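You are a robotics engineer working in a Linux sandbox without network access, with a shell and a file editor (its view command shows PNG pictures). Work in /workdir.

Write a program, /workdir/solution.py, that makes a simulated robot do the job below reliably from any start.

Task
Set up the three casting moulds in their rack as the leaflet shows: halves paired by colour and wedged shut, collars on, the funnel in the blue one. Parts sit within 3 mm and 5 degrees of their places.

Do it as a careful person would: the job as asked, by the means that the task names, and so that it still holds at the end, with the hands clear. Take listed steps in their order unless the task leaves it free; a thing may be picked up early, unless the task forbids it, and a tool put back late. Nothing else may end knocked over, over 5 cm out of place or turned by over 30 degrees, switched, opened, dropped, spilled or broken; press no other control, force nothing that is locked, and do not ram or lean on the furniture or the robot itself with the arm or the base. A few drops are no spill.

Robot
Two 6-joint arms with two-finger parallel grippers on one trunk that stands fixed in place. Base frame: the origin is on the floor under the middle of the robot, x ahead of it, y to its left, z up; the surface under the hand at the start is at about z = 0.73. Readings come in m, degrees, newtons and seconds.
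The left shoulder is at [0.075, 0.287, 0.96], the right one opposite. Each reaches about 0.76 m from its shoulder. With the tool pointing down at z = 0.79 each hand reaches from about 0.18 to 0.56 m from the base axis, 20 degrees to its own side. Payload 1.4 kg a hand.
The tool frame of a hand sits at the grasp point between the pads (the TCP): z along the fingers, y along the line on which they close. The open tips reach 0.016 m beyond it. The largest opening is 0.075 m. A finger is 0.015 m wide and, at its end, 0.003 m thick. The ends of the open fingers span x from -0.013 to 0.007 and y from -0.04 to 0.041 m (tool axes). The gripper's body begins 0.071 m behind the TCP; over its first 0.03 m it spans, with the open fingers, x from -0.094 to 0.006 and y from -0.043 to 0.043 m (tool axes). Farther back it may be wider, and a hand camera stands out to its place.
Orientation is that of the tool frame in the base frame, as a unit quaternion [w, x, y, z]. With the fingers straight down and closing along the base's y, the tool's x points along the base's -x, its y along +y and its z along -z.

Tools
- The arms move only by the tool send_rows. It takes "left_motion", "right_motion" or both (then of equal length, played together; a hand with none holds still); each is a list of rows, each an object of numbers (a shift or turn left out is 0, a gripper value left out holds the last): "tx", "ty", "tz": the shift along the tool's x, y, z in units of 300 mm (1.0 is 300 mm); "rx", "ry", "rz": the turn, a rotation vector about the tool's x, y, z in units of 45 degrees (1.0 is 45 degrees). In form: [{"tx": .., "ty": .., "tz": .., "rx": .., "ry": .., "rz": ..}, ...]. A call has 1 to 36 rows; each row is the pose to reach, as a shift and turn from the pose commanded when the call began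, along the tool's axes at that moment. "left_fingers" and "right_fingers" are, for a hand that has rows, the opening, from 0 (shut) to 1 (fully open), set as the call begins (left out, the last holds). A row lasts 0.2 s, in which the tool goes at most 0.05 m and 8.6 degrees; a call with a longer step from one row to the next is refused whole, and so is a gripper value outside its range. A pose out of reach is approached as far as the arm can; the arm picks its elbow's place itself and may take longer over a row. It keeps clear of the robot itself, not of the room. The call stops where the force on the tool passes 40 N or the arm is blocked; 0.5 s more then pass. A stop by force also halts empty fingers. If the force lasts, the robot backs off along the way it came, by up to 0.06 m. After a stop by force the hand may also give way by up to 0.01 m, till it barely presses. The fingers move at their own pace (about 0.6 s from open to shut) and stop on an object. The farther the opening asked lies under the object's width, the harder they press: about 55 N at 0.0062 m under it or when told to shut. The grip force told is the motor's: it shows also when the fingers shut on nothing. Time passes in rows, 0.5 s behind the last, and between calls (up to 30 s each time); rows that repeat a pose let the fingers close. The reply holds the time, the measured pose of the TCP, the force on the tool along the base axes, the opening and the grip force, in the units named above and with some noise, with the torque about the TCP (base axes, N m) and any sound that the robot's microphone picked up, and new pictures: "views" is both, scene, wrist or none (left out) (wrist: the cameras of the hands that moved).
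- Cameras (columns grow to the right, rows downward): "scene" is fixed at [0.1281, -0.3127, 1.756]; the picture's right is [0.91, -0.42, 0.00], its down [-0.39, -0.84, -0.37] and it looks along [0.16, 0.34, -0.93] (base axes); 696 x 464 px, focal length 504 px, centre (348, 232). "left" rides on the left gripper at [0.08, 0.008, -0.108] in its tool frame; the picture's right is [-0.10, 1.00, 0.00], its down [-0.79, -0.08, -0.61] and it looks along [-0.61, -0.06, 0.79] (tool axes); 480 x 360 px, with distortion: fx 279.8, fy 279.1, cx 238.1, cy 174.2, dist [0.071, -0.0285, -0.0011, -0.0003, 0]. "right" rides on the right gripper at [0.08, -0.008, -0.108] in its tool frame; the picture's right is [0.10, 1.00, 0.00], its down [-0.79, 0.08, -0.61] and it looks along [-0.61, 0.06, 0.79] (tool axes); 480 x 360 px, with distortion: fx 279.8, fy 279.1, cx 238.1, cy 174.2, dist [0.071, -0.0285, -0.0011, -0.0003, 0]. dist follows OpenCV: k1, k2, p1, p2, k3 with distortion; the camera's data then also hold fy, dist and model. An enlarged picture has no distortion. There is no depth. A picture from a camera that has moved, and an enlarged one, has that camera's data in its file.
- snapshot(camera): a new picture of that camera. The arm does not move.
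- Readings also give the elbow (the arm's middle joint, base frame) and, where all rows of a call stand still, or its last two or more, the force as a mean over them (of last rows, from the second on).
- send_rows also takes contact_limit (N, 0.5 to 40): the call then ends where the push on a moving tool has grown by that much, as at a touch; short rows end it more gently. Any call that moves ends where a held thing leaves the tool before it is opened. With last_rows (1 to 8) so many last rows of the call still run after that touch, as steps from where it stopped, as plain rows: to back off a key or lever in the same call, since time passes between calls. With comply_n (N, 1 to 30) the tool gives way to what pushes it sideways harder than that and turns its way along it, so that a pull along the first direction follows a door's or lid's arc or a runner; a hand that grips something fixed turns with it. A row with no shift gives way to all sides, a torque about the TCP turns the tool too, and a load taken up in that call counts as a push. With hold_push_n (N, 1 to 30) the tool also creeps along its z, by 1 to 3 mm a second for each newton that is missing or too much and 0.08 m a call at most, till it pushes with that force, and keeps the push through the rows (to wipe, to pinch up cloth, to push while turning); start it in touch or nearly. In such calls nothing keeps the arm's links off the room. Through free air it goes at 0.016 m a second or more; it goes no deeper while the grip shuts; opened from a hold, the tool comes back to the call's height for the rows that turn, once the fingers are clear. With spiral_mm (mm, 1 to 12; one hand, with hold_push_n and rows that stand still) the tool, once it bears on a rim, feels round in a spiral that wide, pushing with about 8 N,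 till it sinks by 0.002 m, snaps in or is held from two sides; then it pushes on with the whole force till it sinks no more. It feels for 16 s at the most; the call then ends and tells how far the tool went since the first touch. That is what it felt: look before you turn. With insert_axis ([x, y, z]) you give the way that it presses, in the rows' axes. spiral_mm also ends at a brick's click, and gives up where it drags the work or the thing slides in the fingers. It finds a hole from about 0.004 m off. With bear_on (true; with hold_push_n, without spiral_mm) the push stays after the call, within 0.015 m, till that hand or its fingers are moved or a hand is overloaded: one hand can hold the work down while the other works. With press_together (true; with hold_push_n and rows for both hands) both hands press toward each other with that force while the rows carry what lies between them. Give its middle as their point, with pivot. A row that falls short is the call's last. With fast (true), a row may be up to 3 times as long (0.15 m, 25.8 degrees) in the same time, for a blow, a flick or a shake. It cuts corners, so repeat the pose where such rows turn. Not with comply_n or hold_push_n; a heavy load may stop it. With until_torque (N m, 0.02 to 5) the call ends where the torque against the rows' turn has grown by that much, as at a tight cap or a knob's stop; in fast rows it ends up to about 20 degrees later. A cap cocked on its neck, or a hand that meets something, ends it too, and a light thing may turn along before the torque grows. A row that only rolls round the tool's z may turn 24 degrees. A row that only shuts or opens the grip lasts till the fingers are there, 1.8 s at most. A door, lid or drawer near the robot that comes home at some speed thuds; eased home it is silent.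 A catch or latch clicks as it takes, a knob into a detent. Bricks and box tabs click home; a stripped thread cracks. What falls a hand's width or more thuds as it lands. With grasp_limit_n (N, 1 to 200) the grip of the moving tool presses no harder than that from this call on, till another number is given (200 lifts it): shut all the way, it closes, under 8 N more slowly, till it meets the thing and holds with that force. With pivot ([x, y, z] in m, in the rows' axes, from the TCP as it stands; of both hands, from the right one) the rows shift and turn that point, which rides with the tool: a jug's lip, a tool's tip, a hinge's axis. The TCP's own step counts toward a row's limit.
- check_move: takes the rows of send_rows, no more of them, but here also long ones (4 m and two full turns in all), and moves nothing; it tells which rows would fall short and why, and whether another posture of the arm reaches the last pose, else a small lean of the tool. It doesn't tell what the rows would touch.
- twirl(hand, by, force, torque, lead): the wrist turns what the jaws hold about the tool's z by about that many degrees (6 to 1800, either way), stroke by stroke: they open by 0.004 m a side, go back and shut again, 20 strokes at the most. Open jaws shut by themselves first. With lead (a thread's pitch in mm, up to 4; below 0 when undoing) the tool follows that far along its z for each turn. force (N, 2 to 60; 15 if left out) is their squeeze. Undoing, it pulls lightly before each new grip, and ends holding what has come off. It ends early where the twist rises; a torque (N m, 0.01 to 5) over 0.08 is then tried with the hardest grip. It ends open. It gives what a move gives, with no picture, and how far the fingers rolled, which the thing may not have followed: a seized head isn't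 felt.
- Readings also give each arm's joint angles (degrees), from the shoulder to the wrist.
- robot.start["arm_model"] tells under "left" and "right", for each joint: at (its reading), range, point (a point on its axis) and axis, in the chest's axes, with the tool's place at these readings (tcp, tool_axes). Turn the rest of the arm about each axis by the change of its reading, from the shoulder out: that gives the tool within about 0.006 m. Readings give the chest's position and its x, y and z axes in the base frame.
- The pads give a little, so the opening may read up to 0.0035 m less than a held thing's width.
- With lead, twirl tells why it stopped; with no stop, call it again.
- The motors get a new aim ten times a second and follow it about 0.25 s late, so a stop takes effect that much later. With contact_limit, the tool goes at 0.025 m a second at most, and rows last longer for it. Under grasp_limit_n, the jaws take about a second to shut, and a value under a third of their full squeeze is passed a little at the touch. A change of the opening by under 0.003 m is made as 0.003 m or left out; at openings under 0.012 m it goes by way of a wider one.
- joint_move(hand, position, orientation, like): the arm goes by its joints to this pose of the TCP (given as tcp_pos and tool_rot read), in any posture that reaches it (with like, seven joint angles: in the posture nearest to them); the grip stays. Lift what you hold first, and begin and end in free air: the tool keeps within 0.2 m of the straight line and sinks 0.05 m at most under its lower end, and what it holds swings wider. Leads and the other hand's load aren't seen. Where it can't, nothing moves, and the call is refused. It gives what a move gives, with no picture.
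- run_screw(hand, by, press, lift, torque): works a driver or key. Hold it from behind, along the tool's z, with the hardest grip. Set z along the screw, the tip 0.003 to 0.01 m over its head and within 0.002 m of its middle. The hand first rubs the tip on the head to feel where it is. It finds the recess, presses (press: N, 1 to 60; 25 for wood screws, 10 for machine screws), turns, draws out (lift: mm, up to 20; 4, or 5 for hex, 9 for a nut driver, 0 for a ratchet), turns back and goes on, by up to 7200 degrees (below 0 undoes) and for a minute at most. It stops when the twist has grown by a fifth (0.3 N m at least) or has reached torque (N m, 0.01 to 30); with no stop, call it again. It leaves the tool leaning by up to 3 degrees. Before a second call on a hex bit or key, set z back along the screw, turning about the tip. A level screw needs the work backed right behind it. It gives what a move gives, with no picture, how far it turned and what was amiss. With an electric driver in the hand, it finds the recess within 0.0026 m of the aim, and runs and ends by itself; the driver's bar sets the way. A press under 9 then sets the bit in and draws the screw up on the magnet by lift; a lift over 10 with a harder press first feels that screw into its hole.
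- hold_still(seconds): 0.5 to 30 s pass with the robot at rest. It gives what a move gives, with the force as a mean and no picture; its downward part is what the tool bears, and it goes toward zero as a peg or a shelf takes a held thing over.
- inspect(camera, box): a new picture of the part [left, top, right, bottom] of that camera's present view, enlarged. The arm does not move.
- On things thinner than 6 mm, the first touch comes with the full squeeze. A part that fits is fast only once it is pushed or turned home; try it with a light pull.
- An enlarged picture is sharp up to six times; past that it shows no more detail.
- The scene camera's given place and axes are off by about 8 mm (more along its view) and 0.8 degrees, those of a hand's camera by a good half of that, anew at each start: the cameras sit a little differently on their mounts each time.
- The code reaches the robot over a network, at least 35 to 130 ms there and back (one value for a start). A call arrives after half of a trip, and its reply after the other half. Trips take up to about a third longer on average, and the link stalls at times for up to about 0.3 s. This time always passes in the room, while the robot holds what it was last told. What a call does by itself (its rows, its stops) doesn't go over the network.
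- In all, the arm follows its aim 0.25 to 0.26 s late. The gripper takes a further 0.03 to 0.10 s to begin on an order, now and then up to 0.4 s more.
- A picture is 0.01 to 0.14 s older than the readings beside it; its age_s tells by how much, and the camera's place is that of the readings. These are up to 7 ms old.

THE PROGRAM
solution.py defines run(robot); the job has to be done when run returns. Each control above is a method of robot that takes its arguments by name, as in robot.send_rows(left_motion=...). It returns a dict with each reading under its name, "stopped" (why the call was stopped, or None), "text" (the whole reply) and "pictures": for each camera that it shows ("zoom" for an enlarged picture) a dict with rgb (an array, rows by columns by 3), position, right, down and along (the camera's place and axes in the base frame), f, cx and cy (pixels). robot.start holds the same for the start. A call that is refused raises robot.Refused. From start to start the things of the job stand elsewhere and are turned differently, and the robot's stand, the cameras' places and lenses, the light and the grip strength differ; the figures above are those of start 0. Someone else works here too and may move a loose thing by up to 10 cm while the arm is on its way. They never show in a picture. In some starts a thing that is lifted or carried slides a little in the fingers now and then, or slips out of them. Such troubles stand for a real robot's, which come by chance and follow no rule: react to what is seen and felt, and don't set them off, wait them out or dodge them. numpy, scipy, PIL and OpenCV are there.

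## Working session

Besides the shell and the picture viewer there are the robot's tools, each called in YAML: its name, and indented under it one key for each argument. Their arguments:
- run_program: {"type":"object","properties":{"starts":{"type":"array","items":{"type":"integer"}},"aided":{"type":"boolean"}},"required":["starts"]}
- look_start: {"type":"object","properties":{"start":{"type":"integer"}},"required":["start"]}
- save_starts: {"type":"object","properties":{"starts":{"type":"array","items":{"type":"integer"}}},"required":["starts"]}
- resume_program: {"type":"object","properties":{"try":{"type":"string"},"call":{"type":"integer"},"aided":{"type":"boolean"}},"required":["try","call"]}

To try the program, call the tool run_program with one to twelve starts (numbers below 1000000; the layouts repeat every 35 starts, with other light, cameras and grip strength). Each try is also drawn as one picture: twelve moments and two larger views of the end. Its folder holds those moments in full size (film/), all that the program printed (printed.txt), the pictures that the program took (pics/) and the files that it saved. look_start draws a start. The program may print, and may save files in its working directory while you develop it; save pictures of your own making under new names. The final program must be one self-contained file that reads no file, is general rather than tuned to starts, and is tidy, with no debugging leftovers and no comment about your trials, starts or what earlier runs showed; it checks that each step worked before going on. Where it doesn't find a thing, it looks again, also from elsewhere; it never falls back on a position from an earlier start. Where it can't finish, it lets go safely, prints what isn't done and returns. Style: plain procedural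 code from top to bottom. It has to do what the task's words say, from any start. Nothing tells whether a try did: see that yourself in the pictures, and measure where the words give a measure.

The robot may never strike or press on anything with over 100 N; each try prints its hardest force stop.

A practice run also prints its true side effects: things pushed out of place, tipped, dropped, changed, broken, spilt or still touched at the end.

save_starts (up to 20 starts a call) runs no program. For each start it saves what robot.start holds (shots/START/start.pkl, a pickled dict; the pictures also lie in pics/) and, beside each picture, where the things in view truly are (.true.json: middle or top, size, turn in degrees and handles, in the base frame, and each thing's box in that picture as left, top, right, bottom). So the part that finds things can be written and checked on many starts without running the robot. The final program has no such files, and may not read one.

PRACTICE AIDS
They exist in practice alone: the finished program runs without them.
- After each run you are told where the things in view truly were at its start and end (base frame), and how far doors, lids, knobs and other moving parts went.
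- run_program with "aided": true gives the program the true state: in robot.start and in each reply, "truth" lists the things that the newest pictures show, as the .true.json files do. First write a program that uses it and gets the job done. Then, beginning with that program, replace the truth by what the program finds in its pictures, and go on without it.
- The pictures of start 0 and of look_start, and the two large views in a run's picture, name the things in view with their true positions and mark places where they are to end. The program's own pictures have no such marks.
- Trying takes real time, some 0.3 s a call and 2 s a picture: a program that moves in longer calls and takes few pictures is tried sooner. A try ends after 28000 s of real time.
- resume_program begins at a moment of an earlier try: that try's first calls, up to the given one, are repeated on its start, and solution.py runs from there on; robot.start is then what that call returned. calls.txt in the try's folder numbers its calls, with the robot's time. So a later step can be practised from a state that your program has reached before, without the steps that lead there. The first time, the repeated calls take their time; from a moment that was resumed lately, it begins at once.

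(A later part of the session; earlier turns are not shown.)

```bash
cd /workdir && ls && wc -l src/* solution.py && cat src/p7_handling.py
```

```text
__pycache__
build.sh
dev
pics
res.sh
runs
shots
solution.py
src
start0
tmp
   147 src/p1_frames.py
   254 src/p2_shapes.py
   247 src/p3_vision.py
   277 src/p4_motion.py
   532 src/p5_seeing.py
   378 src/p6_planning.py
   533 src/p7_handling.py
  2352 solution.py
  4720 total


# ---------------------------------------------------------------- picking and placing

def is_seen(part, view):
    return part.seen_in == view.number and any(part is other for other in S.parts)


def same_turn(part, pose, like):
    """A round part may be taken as turned any way about its axis: the way nearest to like."""
    if not SHAPES[part.kind].axial:
        return pose
    return pose @ turn("z", heading(inverse(pose) @ like))


def posture_for(hand, tool):
    q = joints_for(hand, tool)
    if joint_room(as_read(hand, q)) < 0.5:
        raise Trouble(f"the {hand} arm does not reach there")
    return q


def settle_at(hand, tool, back):
    """Brings the tool to a pose close by.  The joints stick, so it first draws back and then takes a run at it."""
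    goal, now = posture_for(hand, tool), joints_now(hand)
    away = posture_for(hand, back @ tool) - goal
    away = np.where(abs(away) > 0.8, away, np.where(abs(away) > 0.25, np.sign(away), np.sign(now - goal)) * 0.8)
    away[abs(now - goal) + abs(posture_for(hand, back @ tool) - goal) < 0.08] = 0
    send(hand, [aim_for(hand, goal + away, now)] * 2 + [aim_for(hand, goal, goal + away)] * 2, 0.008)
    _note("settle", hand, tool)  # dbg
    expect_at(hand, tool)
    S.trim[hand] += 0.4 * np.clip(goal - joints_now(hand), -0.6, 0.6)


def pick(move):
    """Closes in on a part, looking again on the way, and lifts it.  False if it is no longer where it was."""
    part, hand, opening = move.part, move.hand, opening_for(move.width)
    planned = S.bench.pose @ move.start
    tool = planned @ move.entry
    S.penalties[part.kind][max(0, move.number - 1):move.number + 2] += 0.8
    standoff = free_run(hand, tool, -tool[:3, 2], opening, obstacles(part))
    travel(hand, posture_for(hand, tool @ shift(z=-standoff)), opening)
    for back in (min(0.035, standoff - 0.012), 0.0):
        view = look(hand)
        if not any(part is other for other in S.parts) or part.misses:
            part.eyes = part.eyes[:1]
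            return False
        pose = same_turn(part, part.fit.pose if is_seen(part, view) else part.pose, planned)
        change = change_between(planned, pose, SHAPES[part.kind].middle)
        tool = pose @ move.entry
        q = joints_for(hand, np.array([tool, tool @ shift(z=-back)]))
        gap = arm_gaps(hand, q[0], opening, obstacles(part)) if joint_room(as_read(hand, q)).min() > 0.5 else -1.0
        _pick(move, back, is_seen(part, view), change, gap)  # dbg
        if length(change[3:]) > 0.015 or length(change[:3]) > 0.2 or gap < -0.003:
            return False
        glide(hand, tool @ shift(z=-back), 0.012)
        come_to_rest(hand)
        expect_at(hand, tool @ shift(z=-back))
    if length((tool_now(hand) - tool)[:3, 3]) > 0.004:
        glide(hand, tool, 0.004)
        come_to_rest(hand)
    set_fingers(hand, 0, grasp_limit_n=SQUEEZE[part.kind])
    send(hand, [S.aim[hand]] * 3)
    _gripped(move)  # dbg
    if abs(S.opening[hand] + 0.001 - move.width) > 0.005:
        raise Trouble(f"the fingers did not close on the {part.kind} as planned")
    part.hand, part.width, part.grip, S.held = hand, S.opening[hand], inverse(move.grasp), part
    glide(hand, shift(z=free_run(hand, tool, (0, 0, 1), move.width, obstacles(part))) @ tool_now(hand))
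    check_hold(hand)
    return True


def check_hold(hand):
    """Looks at the held part; it is a Trouble if it has slipped out."""
    if S.opening[hand] < S.held.width - 0.006:
        raise Trouble(f"the {S.held.kind} slipped from the fingers")
    return look(hand)


def seat_in_view(view, step, end):
    """Where the held part has to go, as it appears in a view: parts follow the ones that they sit on.
    The rounded edges of a collar make it look smaller than it is, and so farther away."""
    bench = S.bench.pose if view.bench is None else view.bench
    seat = bench @ end

    def appears(name):
        part = step_of(name, step.colour).part
        return part.fit.pose if is_seen(part, view) and part.fit.weakest > 0.3 else bench @ on_bench(part.pose)

    if step is None or step.name == "back half":
        return seat
    if step.name == "front half":
        side = (inverse(bench) @ appears("back half"))[1, 3] - end[1, 3]
        return bench @ shift(0, np.clip(0.5 * side, -0.0006, 0.0006)) @ end
    if step.name == "wedge":
        face = place_of(inverse(bench) @ appears("front half"), (-0.014, 0, 0.07))[0]
        return bench @ shift(max(face - 0.0025, (face - 0.0285) / 2) - end[0, 3]) @ end
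    if step.name == "collar":
        hole = np.mean([place_of(appears(name), (0.014, 0, 0.085)) for name in ("back half", "front half")], 0)
        too_far = 0.0034 * unit(seat[:3, 3] - view.camera[:3, 3])
        return shift(*(0.85 * (hole - seat[:3, 3]) + too_far)[:2]) @ seat
    return shift(*0.4 * (place_of(appears("collar"), (0, 0, 0.026)) - seat[:3, 3])[:2]) @ seat


def error_to(part, pose):
    """How far the held part is from a pose: its turn in degrees, and the shift of its origin along the bench's axes."""
    change = change_between(part.pose, same_turn(part, pose, part.pose), (0, 0, 0))
    return np.degrees(length(change[:3])), change[3:] @ S.bench.pose[:3, :3]


def tool_for(part, pose, like):
    return same_turn(part, pose, like) @ inverse(part.grip)


def along_bench(x, z):
    return shift(*S.bench.pose[:3, 0] * x + (0, 0, z))


# For each kind of seat: the level of its mouth, the play allowed there in x and y, and the offsets
# in x that keep the part off its neighbours: at the mouth, a little above it and high above it.
SEATS = {
    "back half": (RIB_Z, (0.0018, 0.0007), (-0.003, -0.006, -0.006)),
    "front half": (RIB_Z, (0.0012, 0.0007), (-0.005, -0.006, -0.0085)),
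    "wedge": (0.062, (0.0012, 0.001), (0, -0.008, -0.008)),
    "collar": (MOULD_Z, (0.0007, 0.0007), (0, 0, 0)),
    "funnel": (0.123, (0.001, 0.001), (0, 0, 0)),
    "holder": (0.024, (0.0015, 0.0015), (0, 0, 0)),
    "board": (0.008, (0.004, 0.004), (0, 0, 0)),
}
TRIAL_SPOTS = ((0, 0), (1, 0), (-1, 0), (0, 1), (0, -1), (2, 0), (-2, 0), (0, 0))


def find_seat(move, step):
    return seat_in_view(check_hold(move.hand), step, move.end)


def line_up(move, step, seat, hover, play):
    """Brings the held part to a point over its seat, correcting until the picture shows it there."""
    part, hand = move.part, move.hand
    for attempt in range(6):
        settle_at(hand, tool_for(part, hover @ seat, S.bench.pose @ move.end), shift(z=0.006))
        seat = find_seat(move, step)
        angle, error = error_to(part, hover @ seat)
        _lined(step, angle, *error)  # dbg
        if (abs(error[:2]) < np.array(play) * (1 + 0.2 * attempt)).all() and angle < 2.5:
            break
    return seat


def seat_name(move, step):
    stands = move.end[2, 2] > 0.99
    return step.name if step else "holder" if stands and move.part.kind in ("wedge", "funnel") else "board"


def sink(hand, depth):
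    """Lowers the tool in short stages, and stops where it is held up."""
    goal = shift(z=-depth) @ tool_now(hand)
    for above in np.linspace(depth, 0, 2 + int(abs(depth) / 0.016))[1:]:
        glide(hand, shift(z=above) @ goal, 0.005)
        if (tool_now(hand) - goal)[2, 3] > above + 0.005:
            return


def lower_into_seat(move, step):
    """Lines the held part up over its seat and lowers it; where it catches, lifts it and tries again."""
    part, hand, like = move.part, move.hand, S.bench.pose @ move.end
    mouth, play, (offset, narrow, wide) = SEATS[seat_name(move, step)]
    bottom = transform(move.end, SHAPES[part.kind].corners)[:, 2].min()
    mouth = max(mouth, bottom + 0.008)
    height, top = mouth + 0.006 - bottom, max(mouth + 0.04, MOULD_Z + 0.015) - bottom
    if not step:
        top = min(top, free_run(hand, tool_for(part, like, like), (0, 0, 1), move.width, obstacles(part)))
        height = min(height, top)
    travel(hand, posture_for(hand, tool_for(part, along_bench(wide, top) @ like, like)))
    seat = find_seat(move, step)
    if part.kind == "wedge" and step:
        lowest = step.pose[2, 3] + 0.004 - move.end[2, 3]
        rise = min([z for z in np.arange(lowest, 0.02, 0.002) if room_at(move, shift(z=z) @ seat) > 0.002], default=0)
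        move.end, height, seat = shift(z=rise) @ move.end, height - rise, shift(z=rise) @ seat
    if room_at(move, seat) < -0.002:
        raise Trouble(f"the {part.kind} sits badly in the fingers")
    for aside, level in ((wide, top - 0.01), (narrow, height + 0.012)):
        if height < level < top:
            tool = tool_for(part, along_bench(aside, level) @ seat, like)
            glide(hand, tool, 0.012)
            expect_at(hand, tool)
    towards = turn("z", heading(tool_now(hand) @ DOWN))
    for attempt, spot in enumerate(TRIAL_SPOTS):
        aside = shift(*towards[:3, :2] @ np.multiply(spot, min(play) + 0.0003))
        seat = line_up(move, step, seat, aside @ along_bench(offset, height), play)
        stop_short = 0.002 if offset else -0.001 if step else -0.003
        sink(hand, -error_to(part, seat)[1][2] - stop_short)
        seat = find_seat(move, step)
        error = error_to(part, seat)[1]
        _lowered(step, error_to(part, seat)[0], *error)  # dbg
        if -error[2] < (max(0.004, min(0.006, height - 0.01) + stop_short) + 0.0003 * attempt if step else 0.011):
            return seat
        glide(hand, shift(z=0.008) @ tool_now(hand), 0.008)
    raise Trouble(f"the {part.kind} does not go into its seat")


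def room_at(move, pose):
    """The room round the hand, shut and opened, when the held part is at a pose."""
    q = posture_for(move.hand, tool_for(move.part, pose, S.bench.pose @ move.end))
    openings = (move.width - 0.002, opening_for(move.width))
    return min(arm_gaps(move.hand, q, opening, obstacles(move.part)) for opening in openings)


def let_go(hand):
    """Opens the fingers a little and draws the hand back along them."""
    S.held = None
    set_fingers(hand, S.opening[hand] + PLAY_ROOM - 0.002, grasp_limit_n=200)
    tool = tool_now(hand)
    distance = free_run(hand, tool, -tool[:3, 2], S.opening[hand], TRUNK + solids_of([S.bench]))
    back_away(hand, min(distance, SHORT_RUN), 0.008)
    if distance > SHORT_RUN + 0.005:
        glide(hand, tool @ shift(z=-distance))


def doubt(part):
    """Widens the belief about a part that has been touched."""
    in_slot = part.kind == "wedge" and part.step
    angles, shifts = ((5, 1.5, 1.5), (0.0015, 0.003, 0.005)) if in_slot else ([2.5] * 3, [0.0025] * 3)
    part.spread, part.misses, part.checks = np.linalg.inv(belief(angles, shifts, S.bench.pose)), 0, 0


def set_down(move, step):
    """Sets the held part down.  A half is pushed against the back on its last way down, a wedge is centred."""
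    part, hand = move.part, move.hand
    seat = lower_into_seat(move, step)
    if step and part.kind == "half":
        for height, push in ((0.001, 2), (-0.001, 4)):
            x, _, z = error_to(part, seat)[1]
            glide(hand, along_bench(x, z + height) @ tool_now(hand), 0.003, push * S.bench.pose[:3, 0])
            _pushed(hand, step, move)  # dbg
    for _ in range(4 if step and part.kind in ("wedge", "funnel") else 0):
        x, y, _ = error_to(part, seat)[1]
        if np.hypot(x * (part.kind == "funnel"), y) < 0.001:
            break
        glide(hand, shift(*S.bench.pose[:3, :2] @ (x, y)) @ tool_now(hand), 0.003)
        seat = find_seat(move, step)
        _lowered(step, error_to(part, seat)[0], *error_to(part, seat)[1])  # dbg
    relax(hand)
    end = shift(z=0.005) @ step.pose if step and part.kind == "wedge" else move.end
    part.pose = same_turn(part, S.bench.pose @ end, part.pose)
    if step:
        step.part, part.step, step.presses = part, step, 0
    doubt(part)
    let_go(hand)
    look(hand)


def bring_fingertips(hand, lean, part, find_spot, opening=0.0):
    """Looks at a part from above a spot on it, and brings the fingertips close over that spot."""
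    tool = shift(*find_spot(part)) @ lean
    height = free_run(hand, tool, (0, 0, 1), OPEN, obstacles(part))
    travel(hand, posture_for(hand, shift(z=max(height, 0.06)) @ tool), OPEN if height > 0.06 else 0.03)
    view = look(hand)
    if part.misses and not part.step:
        raise Trouble(f"the {part.kind} is not where it was")
    spot = find_spot(SimpleNamespace(kind=part.kind, pose=part.fit.pose) if is_seen(part, view) else part)
    set_fingers(hand, opening)
    glide(hand, shift(*spot + (0, 0, 0.02)) @ lean)
    settle_at(hand, shift(*spot + (0, 0, 0.012)) @ lean, shift(z=0.006))
    return spot


def lift_fingertips(hand, part):
    relax(hand)
    tool = tool_now(hand)
    glide(hand, shift(z=0.025) @ tool, 0.008)
    glide(hand, shift(z=0.06) @ tool)
    if arm_gaps(hand, joints_now(hand), OPEN, obstacles(part)) > 0.005:
        set_fingers(hand, OPEN)
    look(hand)


def slide(plan):
    """Slides a lying wedge along the board.  Fingertips that draw it keep up their pressure, until they slip off."""
    wedge, hand = plan.part, plan.hand
    find_spot = (lambda part: behind(part, plan.way)) if plan.pushed else top_of
    spot = bring_fingertips(hand, plan.lean, wedge, find_spot, PUSH_OPENING * plan.pushed)
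    touching = shift(*spot - (0, 0, 0.005)) @ plan.lean
    glide(hand, touching, 0.004)
    start, press, ways = tool_now(hand), 8.0, [np.zeros(3)]
    for leg in plan.legs:
        ways += list(np.linspace(ways[-1], leg, 1 + int(np.ceil(length(leg - ways[-1]) / 0.015)))[1:])
    for previous, way in zip(ways, ways[1:]):
        rise = (tool_now(hand) - start)[2, 3]
        if plan.pushed:
            glide(hand, shift(*way) @ touching, 0.005)
            expect_at(hand, shift(*way) @ touching)
        elif rise > -0.0025:
            glide(hand, shift(*way + (0, 0, rise)) @ start, 0.005, 5 * unit(way - previous) - (0, 0, press))
            press = np.clip(press + 0.7 * (5 - S.force[hand][2]), 7, 13)
        _pressed(hand, spot, (tool_now(hand) - start)[2, 3] * 1e3)  # dbg
    wedge.pose = shift(*plan.way) @ wedge.pose
    wedge.spread, wedge.eyes = np.linalg.inv(belief((1, 1, 15), (0.008, 0.008, 0.001))), []
    lift_fingertips(hand, wedge)


def head_of(wedge):
    return place_of(wedge.pose, (-0.0105, 0, 0.07))


def press_wedge(step):
    """Pushes a wedge home with the closed fingertips."""
    wedge = step.part
    touch = plan_touch([head_of(wedge) - (0, 0, 0.004)], obstacles(wedge))
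    if not touch:
        raise Trouble("no way to press the wedge")
    hand, lean = touch
    spot = bring_fingertips(hand, lean, wedge, head_of)
    for push in (4, 8, 14, 20):
        spot[2] = min(spot[2], place_of(tool_now(hand), FINGERTIP)[2])
        glide(hand, shift(*spot - (0, 0, 0.001)) @ lean, 0.004, (0, 0, -push))
        _pressed(hand, spot, push)  # dbg
    step.presses += 1
    wedge.pose = S.bench.pose @ shift(0, on_bench(wedge.pose)[1, 3] - step.pose[1, 3]) @ step.pose
    for name in ("back half", "front half", "wedge"):
        doubt(step_of(name, step.colour).part)
    lift_fingertips(hand, wedge)


# ---------------------------------------------------------------- checking and mending

# How far a part may be off its place: in x, y and z, and in degrees.
LIMITS = {
    "back half": (0.004, 0.003, 0.004, 6),
    "front half": (0.004, 0.003, 0.004, 6),
    "loose wedge": (0.008, 0.0022, 0.04, 6),
    "wedge": (0.0035, 0.0027, 0.004, 4.5),
    "collar": (0.003, 0.003, 0.003, 4.5),
    "funnel": (0.0025, 0.0025, 0.0035, 4.5),
}


def misplacement(step):
    """A placed part's errors and their uncertainties, as shares of its limits."""
    part = step.part
    change = change_between(step.pose, same_turn(part, on_bench(part.pose), step.pose), SHAPES[part.kind].middle)
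    axes = np.kron(np.eye(2), S.bench.pose[:3, :3])
    unsure = np.sqrt(np.diag(axes.T @ part.spread @ axes)) * (1, 1, not SHAPES[part.kind].axial, 1, 1, 1)
    if SHAPES[part.kind].axial:
        change[3:5] = length(change[3:5])
    *shifts, angle = LIMITS["loose wedge" if part.kind == "wedge" and not step.presses else step.name]
    limits = np.r_[[np.radians(angle)] * 3, shifts] * (1 + 0.1 * step.redone)
    return abs(change) / limits, unsure / limits


def check_step(step):
    """Looks at a placed part until it is clear whether it sits in its place."""
    part = step.part
    for looks in range(4):
        if looks:
            look_at_part(part)
        if step.part is None:
            return False
        error, unsure = misplacement(step)
        _done(step, error, unsure)  # dbg
        if not part.misses and ((error + unsure).max() < 1 or (error - 2 * unsure).max() > 1 and looks > 1):
            break
    return error.max() < 1 and is_sure(part)


def take_back(step):
    """Opens a step again whose part is misplaced or is found elsewhere; False if there is no way to do better."""
    part, S.upset = step.part, True
    if part and not is_sure(part):
        survey([part.kind], 12)
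        if step.part and not is_sure(part) and is_complete(part.kind):
            forget(part)
    elif part and step.redone < 4 and np.isfinite(plan_move(part, goal_of(step), True).cost):
        reopen(step)
    return step.part is None


def put_aside(part):
    """Puts the held part down at a free place, if need be just as it sits in the fingers."""
    hand, goal = part.hand, any_wayside(part)
    grasp = SimpleNamespace(tools=inverse(part.grip)[None], widths=np.array([part.width]))
    hanging = turn("z", np.arange(0, 360, 30)) @ DOWN @ part.grip
    hanging = shift(z=-transform(hanging[0], SHAPES[part.kind].corners)[:, 2].min()) @ hanging
    poses = np.concatenate([S.bench.pose @ shift(*spot) @ hanging for spot in free_spots(part)[:5]])
    places = [goal, SimpleNamespace(poses=poses, costs=5 + S.random.rand(len(poses)))]
    costs, numbers = best_access(grasp, places, obstacles(part), 0.001, [hand])
    if not np.isfinite(costs).any():
        raise Trouble(f"no free place for the {part.kind}")
    end = places[costs.argmin()].poses[numbers[costs.argmin(), 0]]
    set_down(SimpleNamespace(part=part, hand=hand, width=part.width, end=on_bench(end)), None)


def doubt_steps(reach):
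    """Has those placed parts checked again that lie within this distance of a hand."""
    hands = np.array([tool_now(hand)[:3, 3] for hand in SIDE])
    for step in S.steps:
        if step.part and not step.firm and length(hands - middle_of(step.part)).min() < reach:
            step.done = False
            doubt(step.part)


def free_hands():
    """After a trouble: puts down what is still held and takes the hands out of the things."""
    for attempt in range(5):
        try:
            take_readings(S.robot.hold_still(seconds=1.0))
            if S.held and (S.opening[S.held.hand] < 0.004 or attempt == 4):
                forget(S.held)
                S.held, S.upset = None, True
            for hand in SIDE:
                near = obstacles(held_by(hand)) + [moved_solid(S.bench.pose, LOOSE_ZONE)]
                if held_by(hand):
                    if ball_gaps(transform(S.held.pose, outer_points(S.held.kind)), 0.0, near) < 0.01:
                        glide(hand, shift(z=0.05) @ tool_now(hand), 0.01)
                    look(hand)
                    put_aside(S.held)
                elif attempt == 4 or arm_gaps(hand, joints_now(hand), S.opening[hand], near) < 0.005:
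                    let_go(hand)
            return
        except (Trouble, ValueError) as trouble:
            print(trouble)


# ---------------------------------------------------------------- the job

def title(step):
    return f"{step.name} of the {COLOUR_NAMES[step.colour]} mould"


def start_state(robot):
    """Sets up what is known of the arms, of the things and of the job."""
    S.robot, S.random = robot, np.random.RandomState(0)
    S.read, S.play, S.opening, S.force = {}, {}, {}, {}
    S.offset, S.trim = ({hand: np.zeros(6) for hand in SIDE} for _ in range(2))
    S.mount, S.mount_support = {hand: camera_mount(hand) for hand in SIDE}, dict.fromkeys(SIDE, 0.0)
    S.views, S.last_view, S.finger_mask, S.sightings = 0, {}, {}, []
    S.bench, S.leaflet, S.held, S.parts, S.upset, S.lost = None, None, None, [], False, None
    S.interest, S.steps = np.where(ON_BOARD, 1.0, 0.3), leaflet_steps()
    S.penalties = {kind: np.zeros(2 * len(grasps.tools)) for kind, grasps in GRASPS.items()}
    take_readings(robot.start)
    S.aim, S.aim_known = dict(S.read), dict.fromkeys(SIDE, False)


def next_step():
    """The first step that is open, leaving out a mould on which an earlier step has failed for good."""
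    failed = []
    for step in S.steps:
        if not step.done and step.colour not in failed:
            if step.tries <= 12:
                return step
            failed.append(step.colour)
    return None


def look_again(step):
    """There is no move for a step: the parts for it and their neighbours may not lie as they seemed to."""
    parts = candidates(step) + in_the_seat(step)
    print(f"{title(step)}: " + (f"no way to take a {step.kind}" if parts else f"no {step.kind} found"))
    step.tries += 1
    near = [other for other in S.parts
            if not other.step and any(length(middle_of(other) - middle_of(part)) < 0.08 for part in parts)]
    S.upset = True
    forget(*near)


def work_on(step):
    """One go at a step: brings its part there if need be, and checks it."""
    if step.part is None:
        step.tries += 1
        survey(COUNTS, 8)
        if not candidates(step):
            S.lost = step.kind
            survey([step.kind], 16)
            S.lost = None
        move = choose_move(step)
        if move is None:
            return look_again(step)
        _move(step, move)  # dbg
        if move.legs is not None:
            return slide(move)
        if not pick(move):
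            return back_away(move.hand, 0.06)
        set_down(move, step if move.final else None)
        if not move.final:
            return
    verdict = check_step(step)
    while step.kind == "wedge" and step.part and step.presses < 3 and (stands_high(step) if step.presses else verdict):
        press_wedge(step)
        verdict = check_step(step)
    if not verdict:
        print(f"{title(step)}: not in its place")
        if take_back(step):
            return
        if step.kind == "wedge" and not step.presses:
            return press_wedge(step)
    step.done, step.good = True, verdict
    S.penalties[step.kind] *= 0
    for name in ("back half", "front half", "wedge") if step.kind == "wedge" else ():
        step_of(name, step.colour).firm = True


def stands_high(step):
    return on_bench(step.part.pose)[2, 3] > step.pose[2, 3] + 0.0028


def work_through_steps():
    """Works on the open steps in their order, and after a trouble gets ready for another go."""
    while step := next_step():
        try:
            work_on(step)
        except (Trouble, ValueError) as trouble:
            print(f"{title(step)}: {trouble}")
            step.tries += step.part is not None
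            doubt_steps(0.1)
            free_hands()


def run(robot):
    """Finds everything, does the steps, checks once more what is not wedged fast, and takes the hands away."""
    start_state(robot)
    try:
        get_bearings()
        survey(COUNTS, 24)
        _surveyed()  # dbg
        work_through_steps()
        doubt_steps(np.inf)
        work_through_steps()
        for hand in SIDE:
            travel(hand, PARKED)
    except (Trouble, ValueError) as trouble:
        print(trouble)
    undone = [title(step) for step in S.steps if not (step.done and step.good)]
    print("Not done: " + ", ".join(undone) if undone else "All three moulds are set up.")
```

```bash
cd /workdir && cat src/p6_planning.py
```

```text
# ---------------------------------------------------------------- choosing grasps

PAD, FINGERTIP = (-0.001, 0, 0.006), (0.004, 0, 0.0153)
PLAY_ROOM, STANDOFF, SHORT_RUN, REGRASP = 0.016, 0.1, 0.04, 3.0
TIPS_DOWN = turn("y", np.arange(-30, 31, 10)) @ DOWN @ shift(*-np.array(FINGERTIP))
ANY_LEAN = np.concatenate([turn("z", yaw) @ turn("x", roll) @ TIPS_DOWN
                           for yaw in range(0, 360, 15) for roll in (-15, 0, 15)])
PUSH_OPENING, PUSH_GAP = 0.022, 0.009
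ASKEW = np.array([-6, 6, -12, 12, -18, 18, -24, 24])
SQUEEZE = {"half": 35, "wedge": 30, "collar": 20, "funnel": 12}


def opening_for(width):
    return min(width + PLAY_ROOM, OPEN)


def grasp_set(kind, families):
    """Tool poses in a part's frame.  A family is: the turn of the closing line, the width, and pad places with
    their costs; every other place gets the leans in between.  A wedge that the camera sees end-on could swing
    unnoticed, so that costs more."""
    tools, widths, costs = [], [], []
    for line, width, pads in families:
        for number, (*pad, cost) in enumerate(pads):
            for flip in (0,) if SHAPES[kind].axial else (0, 180):
                leans = turn("y", np.arange(-180, 180, 12) + 6 * (number % 2))
                poses = shift(*pad) @ line @ turn("z", flip) @ leans @ DOWN @ shift(*-np.array(PAD))
                balls = hand_balls(width + PLAY_ROOM)
                free = poses[ball_gaps(transform(poses, balls[:, :3]), balls[:, 3], SHAPES[kind].solids) > 0.005]
                sights = unit(place_of(free, camera_mount("left")[:3, 3] * (1, 0, 1)) - SHAPES[kind].middle)
                end_on = ramp(abs(sights[:, 0] + 0.08 * sights[:, 2]), 0.35, 0.2) * (abs(sights[:, 2]) > 0.9)
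                tools += list(free)
                widths += [width] * len(free)
                costs += list(cost + 2 * end_on * (kind == "wedge"))
    return SimpleNamespace(tools=np.array(tools), widths=np.array(widths), costs=np.array(costs))


ACROSS, THROUGH, LENGTHWISE = np.eye(4), turn("z", 90), turn("x", 90)
GRASPS = {
    "half": grasp_set("half", [
        (ACROSS, 0.058, [(0, 0, 0.066, 0), (-0.005, 0, 0.07, 0.1), (0, 0, 0.045, 0.3),
                         (-0.01, 0, 0.081, 1.5), (0.01, 0, 0.081, 1.5)]),
        (THROUGH, 0.028, [(0, side * y, z, cost) for side in (-1, 1) for y, z, cost in
                          [(0.021, 0.07, 2), (0.021, 0.045, 2)] + 2 * [(0.023, 0.08, 2.5)] + 2 * [(0.027, 0.08, 8)]])]),
    "wedge": grasp_set("wedge", [
        (ACROSS, 0.04, [(-0.011, 0, 0.067, 0), (-0.009, 0, 0.06, 0.1), (-0.002, 0, 0.06, 0.5), (-0.002, 0, 0.066, 0.5),
                        (-0.001, 0, 0.05, 0.6), (0.001, 0, 0.038, 1), (-0.014, 0, 0.06, 0.5), (-0.013, 0, 0.045, 1)]),
        (THROUGH, 0.015, [(-0.0075, y, 0.052, 2) for y in (-0.01, 0.01)]),
        (LENGTHWISE, 0.07, [(x, y, 0.035, 4) for x in (0.005, -0.012) for y in (-0.008, 0.008)])]),
    "collar": grasp_set("collar", [(ACROSS, 0.039, [(0, 0, 0.0205, 0), (0, 0, 0.0235, 0.3)])]),
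    "funnel": grasp_set("funnel", [(ACROSS, 0.056, [(0, 0, 0.053, 0), (0, 0, 0.053, 0.1)])]),
}


def same_poses(kind, pose):
    """All poses that come to the same for a part."""
    return pose @ turn("z", np.arange(0, 360, 15) if SHAPES[kind].axial else [0])


def reach_room(hand, q):
    """Degrees left to the joint stops and to the stretched arm."""
    return np.minimum(joint_room(as_read(hand, q)), np.nan_to_num(q[..., 2] - 20) / 2)


def free_run(hand, tool, way, opening, solids):
    """How far, up to the standoff, the tool can go from a pose in a direction."""
    distances = np.linspace(SHORT_RUN - 0.015, STANDOFF, 6)
    q = joints_for(hand, shift(*np.outer(way, distances)) @ tool)
    fine = (reach_room(hand, q) > 1.5) & (arm_gaps(hand, np.nan_to_num(q), opening, solids) > 0.0)
    return distances[max(0, np.r_[fine, False].argmin() - 1)]


def access_costs(hand, grasps, poses, solids, least_gap):
    """The cost of each grasp of a part at each pose, with the way in and the lift; infinite if there is no room.
    Outside the rack a short way in and a short lift will do."""
    tools = poses[:, None] @ grasps.tools
    costs, deep = np.full(tools.shape[:2], np.inf), in_rack(poses[:, :3, 3])
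    stations = ((0, 0, 1), (0, SHORT_RUN, 1), (SHORT_RUN, 0, 0), (0, 0, 0), (0, STANDOFF, 1), (STANDOFF, 0, 0))
    for width in np.unique(grasps.widths):
        chosen = np.array(np.nonzero((grasps.widths == width) & (tools[..., 2, 2] < -0.1)))
        cost = 0.5 * (np.degrees(np.arccos(np.clip(-tools[tuple(chosen)][:, 2, 2], -1, 1))) / 45) ** 2
        room, gap = np.full(len(cost), 90.0), np.ones(len(cost))
        for lift, back, play in stations:
            q = joints_for(hand, shift(z=lift) @ tools[tuple(chosen)] @ shift(z=-back))
            rooms, gaps = reach_room(hand, q), np.full(len(q), -1.0)
            if (rooms > 2).any():
                gaps[rooms > 2] = arm_gaps(hand, q[rooms > 2], opening_for(width) if play else width, solids)
            fine = gaps > least_gap
            keep = fine | (max(lift, back) == STANDOFF) & ~(deep[chosen[0]] & (lift > 0))
            room, gap = np.where(fine, np.minimum(room, rooms), room), np.where(fine, np.minimum(gap, gaps), gap)
            chosen, cost, room, gap = chosen[:, keep], (cost + 0.7 * ~fine)[keep], room[keep], gap[keep]
        costs[tuple(chosen)] = cost + ramp(room, 14, 2) + 2 * ramp(gap, 0.012, 0.0) ** 2
    return costs


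def best_access(grasps, places, solids, least_gap, hands=tuple(SIDE)):
    """For each place (a set of poses with extra costs) and each grasp of either hand: the least cost and its pose."""
    poses = np.concatenate([place.poses for place in places])
    costs = np.hstack([access_costs(hand, grasps, poses, solids, least_gap) for hand in hands])
    costs += np.concatenate([place.costs * np.ones(len(place.poses)) for place in places])[:, None]
    blocks = np.split(costs, np.cumsum([len(place.poses) for place in places])[:-1])
    return np.array([block.min(0) for block in blocks]), np.array([block.argmin(0) for block in blocks])


def things_on_board(but):
    return solids_of([part for part in S.parts if part is not but]) + solids_of([S.bench])[:-1]


def free_spots(part):
    """Points of the board with room round them for a part, the roomiest first."""
    spots = np.array([(x, y, 0.02) for x in np.arange(-0.16, 0.09, 0.01) for y in np.arange(-0.37, 0.38, 0.01)])
    room = ball_gaps(transform(S.bench.pose, spots)[:, None], 0.0, things_on_board(part), 0.07)
    room, chosen = room - 0.01 * abs(spots[:, 1]), []
    for _ in range(10):
        chosen.append(spots[room.argmax(), :2])
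        room[length(spots[:, :2] - chosen[-1]) < 0.09] = -1
    return chosen


def poses_on_board(part):
    """The ways to lay a part on the free spots of the board, in the bench frame."""
    form, poses = SHAPES[part.kind], []
    alike = [number for number, rest in enumerate(form.rests) if rest[2, :3] @ part.pose[2, :3] > 0.9]
    numbers = {"half": {0, *alike}, "wedge": {1, 2}, "collar": {0, 1, *alike}, "funnel": {1, 2}}[part.kind]
    for spot in free_spots(part):
        for rest in (form.rests[number] for number in sorted(numbers)):
            yaws = [0] if form.axial and abs(rest[2, 2]) > 0.99 else np.arange(0, 360, 30)
            poses += list(shift(*spot) @ turn("z", yaws) @ rest)
    return poses


def waysides(part):
    """Free places where a part can be put down, to be taken again in another way or by the other hand:
    on the board, in its holder or, for a wedge, on top of a mould."""
    others = [other for other in S.parts if other is not part]
    groups = [(poses_on_board(part), things_on_board(part))]
    if part.kind == "funnel":
        groups.append(([shift(*RING) @ shift(z=0.001)], solids_of(others)))
    if part.kind == "wedge":
        rails = [shift(HOLDER_X, y) @ turn("z", yaw) @ shift(0.0038) for y in (-0.075, 0, 0.075) for yaw in (0, 180)]
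        tops = [shift(JOINT_X, y, MOULD_Z) @ turn("z", yaw) @ shift(*rest[:2, 2] * 0.003) @ rest
                for colour, y in SLOTS.items() if step_of("front half", colour).done
                for yaw in range(0, 360, 15) for rest in SHAPES["wedge"].rests[1:3]]
        groups += [(rails, solids_of(others)), (tops, solids_of([other for other in others if other.kind != "half"]))]
    places = []
    for poses, solids in groups:
        poses = S.bench.pose @ np.reshape(poses, (-1, 4, 4))
        for pose, gap in zip(poses, ball_gaps(transform(poses, outer_points(part.kind)), 0.0, solids)):
            if gap > 0.01:
                cost = ramp(gap, 0.025, 0.01) + 0.5 * (pose[2, 2] < 0.99)
                places.append(SimpleNamespace(poses=same_poses(part.kind, pose), costs=cost))
    return places


def entries(part, tight):
    """The ways to bring the open fingers round a part, in its frame.  Where it is tight, they may come in off the
    middle or askew, and push the part into line as they close."""
    tools = GRASPS[part.kind].tools
    if not tight or SHAPES[part.kind].axial:
        return tools[None]
    spare = (np.minimum(GRASPS[part.kind].widths + PLAY_ROOM, OPEN) - GRASPS[part.kind].widths) / 2
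    pads, up = shift(*place_of(tools, PAD).T), part.pose[2, :3]
    askew = [pads @ from_vector(np.r_[up * np.radians(angle), 0, 0, 0]) @ inverse(pads) @ tools for angle in ASKEW]
    return np.array([tools, tools @ shift(0, -0.7 * spare), tools @ shift(0, 0.7 * spare), *askew])


def plan_move(part, goal, tight=False, without=()):
    """The first pick and place on the cheapest way to a goal: hand, grasp, where to put the part and the whole cost."""
    grasps, solids, least_gap = GRASPS[part.kind], obstacles(part, *without), 0.0 if tight else 0.002
    source, ways_in = SimpleNamespace(poses=same_poses(part.kind, part.pose), costs=0.0), entries(part, tight)
    entering = [SimpleNamespace(tools=tools, widths=grasps.widths) for tools in ways_in]
    first, taken = np.concatenate([best_access(way, [source], solids, least_gap) for way in entering], 1)
    first += np.r_[0, 2, 2, 1 + abs(ASKEW) / 3][:len(first), None]
    own, way_in = np.tile(grasps.costs, 2), first.argmin(0)
    first = first.min(0) + own + S.penalties[part.kind]
    (last,), (put,) = best_access(grasps, [goal], solids, least_gap)
    to_go, via = last, np.full(len(last), -1)
    if np.isfinite(first).any() and (first + last).min() > first.min() + last.min() + REGRASP:
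        places = waysides(part)
        between, chosen = best_access(grasps, places, solids, 0.003)
        for _ in range(3):
            onward = between + REGRASP + (between + own + to_go).min(1)[:, None]
            via, to_go = np.where(onward.min(0) < last, onward.argmin(0), -1), np.minimum(onward.min(0), last)
    i = (first + to_go).argmin()
    hand, grasp = list(SIDE)[i // len(grasps.tools)], i % len(grasps.tools)
    end = goal.poses[put[i]] if via[i] < 0 else places[via[i]].poses[chosen[via[i], i]]
    start = source.poses[int(taken[way_in[i], i])]
    return SimpleNamespace(part=part, cost=(first + to_go)[i], hand=hand, number=i, grasp=grasps.tools[grasp],
                           width=grasps.widths[grasp], entry=ways_in[way_in[i], grasp], start=on_bench(start),
                           end=on_bench(end), final=via[i] < 0, legs=None)


def any_wayside(part, keep_free=None):
    """A goal that takes a part well away from where it is, and from another part that needs room."""
    places = [place for place in waysides(part) if length(place.poses[0, :3, 3] - part.pose[:3, 3]) > 0.08]
    if not places:
        raise Trouble(f"no free place for the {part.kind}")
    costs = [place.costs + S.random.rand() / 2 for place in places]
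    if keep_free:
        distances = length(np.array([place.poses[0, :3, 3] for place in places]) - middle_of(keep_free))
        costs = costs + 20 * ramp(distances, 0.28, 0.1)
    return SimpleNamespace(poses=np.concatenate([place.poses for place in places]),
                           costs=np.repeat(costs, [len(place.poses) for place in places]))


def plan_touch(spots, solids, leans=ANY_LEAN, opening=0.0):
    """The hand and the pose about its fingertips with which it can best touch these spots; None if there is none."""
    options = []
    tools = shift(z=np.array([-0.004, 0.03, 0.06]))[:, None, None] @ shift(*np.transpose(spots))[:, None] @ leans
    for hand in SIDE:
        q = joints_for(hand, tools)
        room = reach_room(hand, q).min((0, 1))
        gaps = arm_gaps(hand, np.nan_to_num(q), opening, solids).min((0, 1))
        costs = ramp(room, 14, 2) + 3 * ramp(gaps, 0.006, 0) - 4 * leans[:, 2, 2] ** 2
        costs += 0.002 * joint_distance(q[2, 0], joints_now(hand))
        options += [(costs[i], hand, leans[i]) for i in np.flatnonzero((room > 2) & (gaps > 0.001))]
    return min(options, key=lambda option: option[0])[1:] if options else None


def top_of(part):
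    """The point of a part's upper side that lies over its middle."""
    middle, planes = middle_of(part), solids_of([part])[0].planes
    upper = planes[planes[:, 2] > 0.1]
    return middle + (0, 0, (-(upper[:, :3] @ middle + upper[:, 3]) / upper[:, 2]).min())


def behind(wedge, way):
    """The point from which the fingertips push a lying wedge along a way: off its thick end or off a side."""
    _, sideways, lengthwise = way @ wedge.pose[:3, :3]
    off_side = (-0.007, -np.sign(sideways) * (0.02 + PUSH_GAP), 0.04)
    point = off_side if abs(sideways) > abs(lengthwise) else (-0.009, 0, 0.07 + PUSH_GAP)
    return np.r_[place_of(wedge.pose, point)[:2], S.bench.pose[2, 3] + 0.011]


def plan_push(wedge, way, solids):
    """The hand and its pose to push a lying wedge along a way with the fingertips spread; None if there is none."""
    spot, balls = behind(wedge, way), hand_balls(PUSH_OPENING)
    face = wedge.pose[:2, abs(way @ wedge.pose[:3, :3]).argmax()]
    leans = (turn("z", np.degrees(np.arctan2(face[1], face[0])) + (0, 180))[:, None] @ TIPS_DOWN).reshape(-1, 4, 4)
    gaps = ball_gaps(transform(shift(*spot - (0, 0, 0.005)) @ leans, balls[:, :3]), balls[:, 3], solids_of([wedge]))
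    return plan_touch(spot + np.outer((0, 0.5, 1), way), solids, leans[gaps > 0.003], PUSH_OPENING)


def free_shifts(wedge, ways):
    """For each of a grid of shifts round none, whether a lying wedge would be on the board and clear of things."""
    outline = [(-0.004, y, z) for y in np.linspace(-0.02, 0.02, 5) for z in np.linspace(0, 0.07, 8)]
    outline = transform(wedge.pose, outline)
    outline[:, 2] = middle_of(wedge)[2] + 0.004
    gaps = ball_gaps(outline + ways[:, None], 0.0, things_on_board(wedge))
    x, y, _ = transform(inverse(S.bench.pose), middle_of(wedge) + ways).T
    on_board = (x > BOARD[0] + 0.03) & (x < BOARD[1] - 0.03) & (abs(y) < BOARD[3] - 0.03)
    return on_board & (gaps > np.minimum(0.007, gaps[len(gaps) // 2] + 0.2 * length(ways)) - 0.002)


def plan_slide(wedge, least_rise):
    """A way to slide a lying wedge to where there is room to take it, or None.  The fingertips push it, or draw it
    along two legs by its top; they hold the better there, the more the legs rise towards its thick end."""
    cells = np.indices((25, 25)).reshape(2, -1).T - 12
    ways, (_, sideways, uphill) = np.c_[cells * 0.01, np.zeros(len(cells))], wedge.pose[:3, :3].T
    free, drawn = free_shifts(wedge, ways), unit(ways) @ uphill > least_rise
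    pushed = (unit(ways) @ uphill < -0.96) | (abs(unit(ways) @ sideways) > 0.96)
    ends = np.flatnonzero(free & (drawn | pushed) & (cells % 2 == 0).all(1) & (length(ways) > 0.025))
    if not len(ends):
        return None
    grasps, solids = GRASPS["wedge"], obstacles(wedge)
    places = [SimpleNamespace(poses=shift(*ways[[end]].T) @ wedge.pose, costs=0.0) for end in ends]
    costs = best_access(grasps, places, solids, 0.003)[0] + np.tile(grasps.costs, 2)
    costs = np.sort(costs, 1)[:, :6].clip(max=6).mean(1) + 8 * length(ways[ends])
    for end in ends[costs.argsort()][:min(16, (costs < 6).sum())]:
        shares = np.linspace(0, 1, 20)[:, None, None]
        passed = np.rint(np.concatenate([cells * shares, cells + (cells[end] - cells) * shares])).astype(int)
        clear = free[(passed + 12) @ (25, 1)].all(0)
        legs = ways[[end]] + 0.7 * PUSH_GAP * unit(ways[end])
        push = pushed[end] and clear[end] and plan_push(wedge, legs[0], solids)
        if not push:
            clear &= drawn & (unit(ways[end] - ways) @ uphill > least_rise)
            legs = ways[[np.where(clear, length(ways) + length(ways[end] - ways), np.inf).argmin(), end]]
        touch = push or clear.any() and plan_touch(top_of(wedge) + np.vstack([np.zeros(3), legs]), solids)
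        if touch:
            hand, lean = touch
            return SimpleNamespace(part=wedge, hand=hand, lean=lean, legs=legs, pushed=bool(push), way=ways[end])
    return None


# ---------------------------------------------------------------- the steps of the leaflet

def leaflet_steps():
    """The steps in their order, each with the pose of its part in the bench frame."""
    rows = [("back half", "half", BACK_X - 0.014, FLOOR_Z, 180, SLOTS),
            ("front half", "half", FRONT_X + 0.014, FLOOR_Z, 0, SLOTS),
            ("wedge", "wedge", FRONT_X, FLOOR_Z + 0.003, 0, SLOTS),
            ("collar", "collar", JOINT_X, MOULD_Z - 0.008, 0, SLOTS),
            ("funnel", "funnel", JOINT_X, MOULD_Z - 0.002, 0, [BLUE])]
    return [SimpleNamespace(name=name, kind=kind, colour=colour, pose=shift(x, SLOTS[colour], z) @ turn("z", yaw),
                            layer=layer, part=None, done=False, good=False, firm=False, presses=0, tries=0, redone=0)
            for layer, (name, kind, x, z, yaw, colours) in enumerate(rows) for colour in colours]


def step_of(name, colour):
    return next(step for step in S.steps if step.name == name and step.colour == colour)


def reopen(step):
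    """Makes a step's part a loose one again, and with it what has been put on that mould since."""
    for other in S.steps:
        if other.part and (other is step or other.colour == step.colour and other.layer > max(step.layer, 1)):
            other.part.step, other.part, other.done, other.firm = None, None, False, False
    step.redone += 1


def goal_of(step):
    """Where the hand may let go.  A wedge is dropped the last bit, as the fingers do not pass the mould."""
    if step.kind == "wedge":
        heights = np.arange(0.004, 0.034, 0.003)
        return SimpleNamespace(poses=S.bench.pose @ shift(-0.001, 0, heights) @ step.pose, costs=60 * heights)
    return SimpleNamespace(poses=same_poses(step.kind, S.bench.pose @ step.pose), costs=0.0)


def candidates(step):
    """The loose parts that may serve for a step.  A half whose stripe is hidden has the colour that is short."""
    loose = [part for part in S.parts if part.kind == step.kind and not part.step and is_sure(part)]
    if step.kind != "half":
        return loose
    named = [part for part in S.parts if part.kind == "half" and is_sure(part) and colour_of(part) == step.colour]
    unnamed = [part for part in loose if colour_of(part) is None]
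    guessed = unnamed if len(named) < 2 and len(unnamed) == 1 else []
    return [part for part in loose if colour_of(part) == step.colour] + guessed


def in_the_seat(step):
    """The loose parts that lie where a step's part has to go in."""
    way_in = S.bench.pose @ shift(z=np.array([0.005, 0.03])) @ step.pose
    room = transform(way_in, outer_points(step.kind)).reshape(-1, 3)
    body = moved_solid(S.bench.pose @ step.pose, solid(SHAPES[step.kind].corners))
    loose = sorted([part for part in S.parts if not part.step and is_sure(part)], key=lambda part: -middle_of(part)[2])
    return [part for part in loose if ball_gaps(room, 0.0, solids_of([part])) < -0.001 or overlaps(part, [body])]


def can_slide(part):
    return part.kind == "wedge" and abs(part.pose[2, 0]) > 0.97 and abs(on_bench(part.pose)[2, 3] - 0.004) < 0.009


def choose_move(step):
    """The best move towards a step: carrying its part, else sliding it free, else clearing another one away.
    Of two halves, the one that suits the front better is kept for it."""
    parts, blockers = candidates(step), in_the_seat(step)
    if blockers:
        parts = [part for part in parts if len(blockers) == 1 and part is blockers[0]]
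    for tight in (False, True):
        moves = [plan_move(part, goal_of(step), tight) for part in parts]
        costs = np.array([move.cost for move in moves])
        if step.name == "back half" and len(parts) == 2:
            front = goal_of(step_of("front half", step.colour))
            costs += [min(plan_move(part, front).cost, 20) for part in parts[::-1]]
        if np.isfinite(costs).any() and (tight or step.kind != "wedge" or moves[costs.argmin()].width < 0.06):
            return moves[costs.argmin()]
        for part in filter(can_slide, parts if not tight and step.tries < 7 else []):
            if plan := plan_slide(part, 0.4) or plan_slide(part, -0.1):
                return plan
        for other, part in [(other, None) for other in blockers] or hindrances(step, parts, tight):
            move = plan_move(other, any_wayside(other, part), tight)
            if np.isfinite(move.cost):
                move.final = False
                return move
    return None


def hindrances(step, parts, tight):
    """Yields the loose parts that are in the hand's way, each with the part that it keeps from its place."""
    for part in parts:
        others = [other for other in S.parts if other is not part and not other.step]
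        move = plan_move(part, goal_of(step), tight, others)
        if np.isfinite(move.cost):
            tools = S.bench.pose @ np.array([move.start @ move.entry, move.end @ move.grasp])
            q = joints_for(move.hand, np.concatenate([tools, tools @ shift(z=-SHORT_RUN), shift(z=SHORT_RUN) @ tools]))
            gaps = [arm_gaps(move.hand, q, opening_for(move.width), solids_of([other])).min() for other in others]
            yield from [(others[i], part) for i in np.argsort(gaps) if gaps[i] < 0.004]
```

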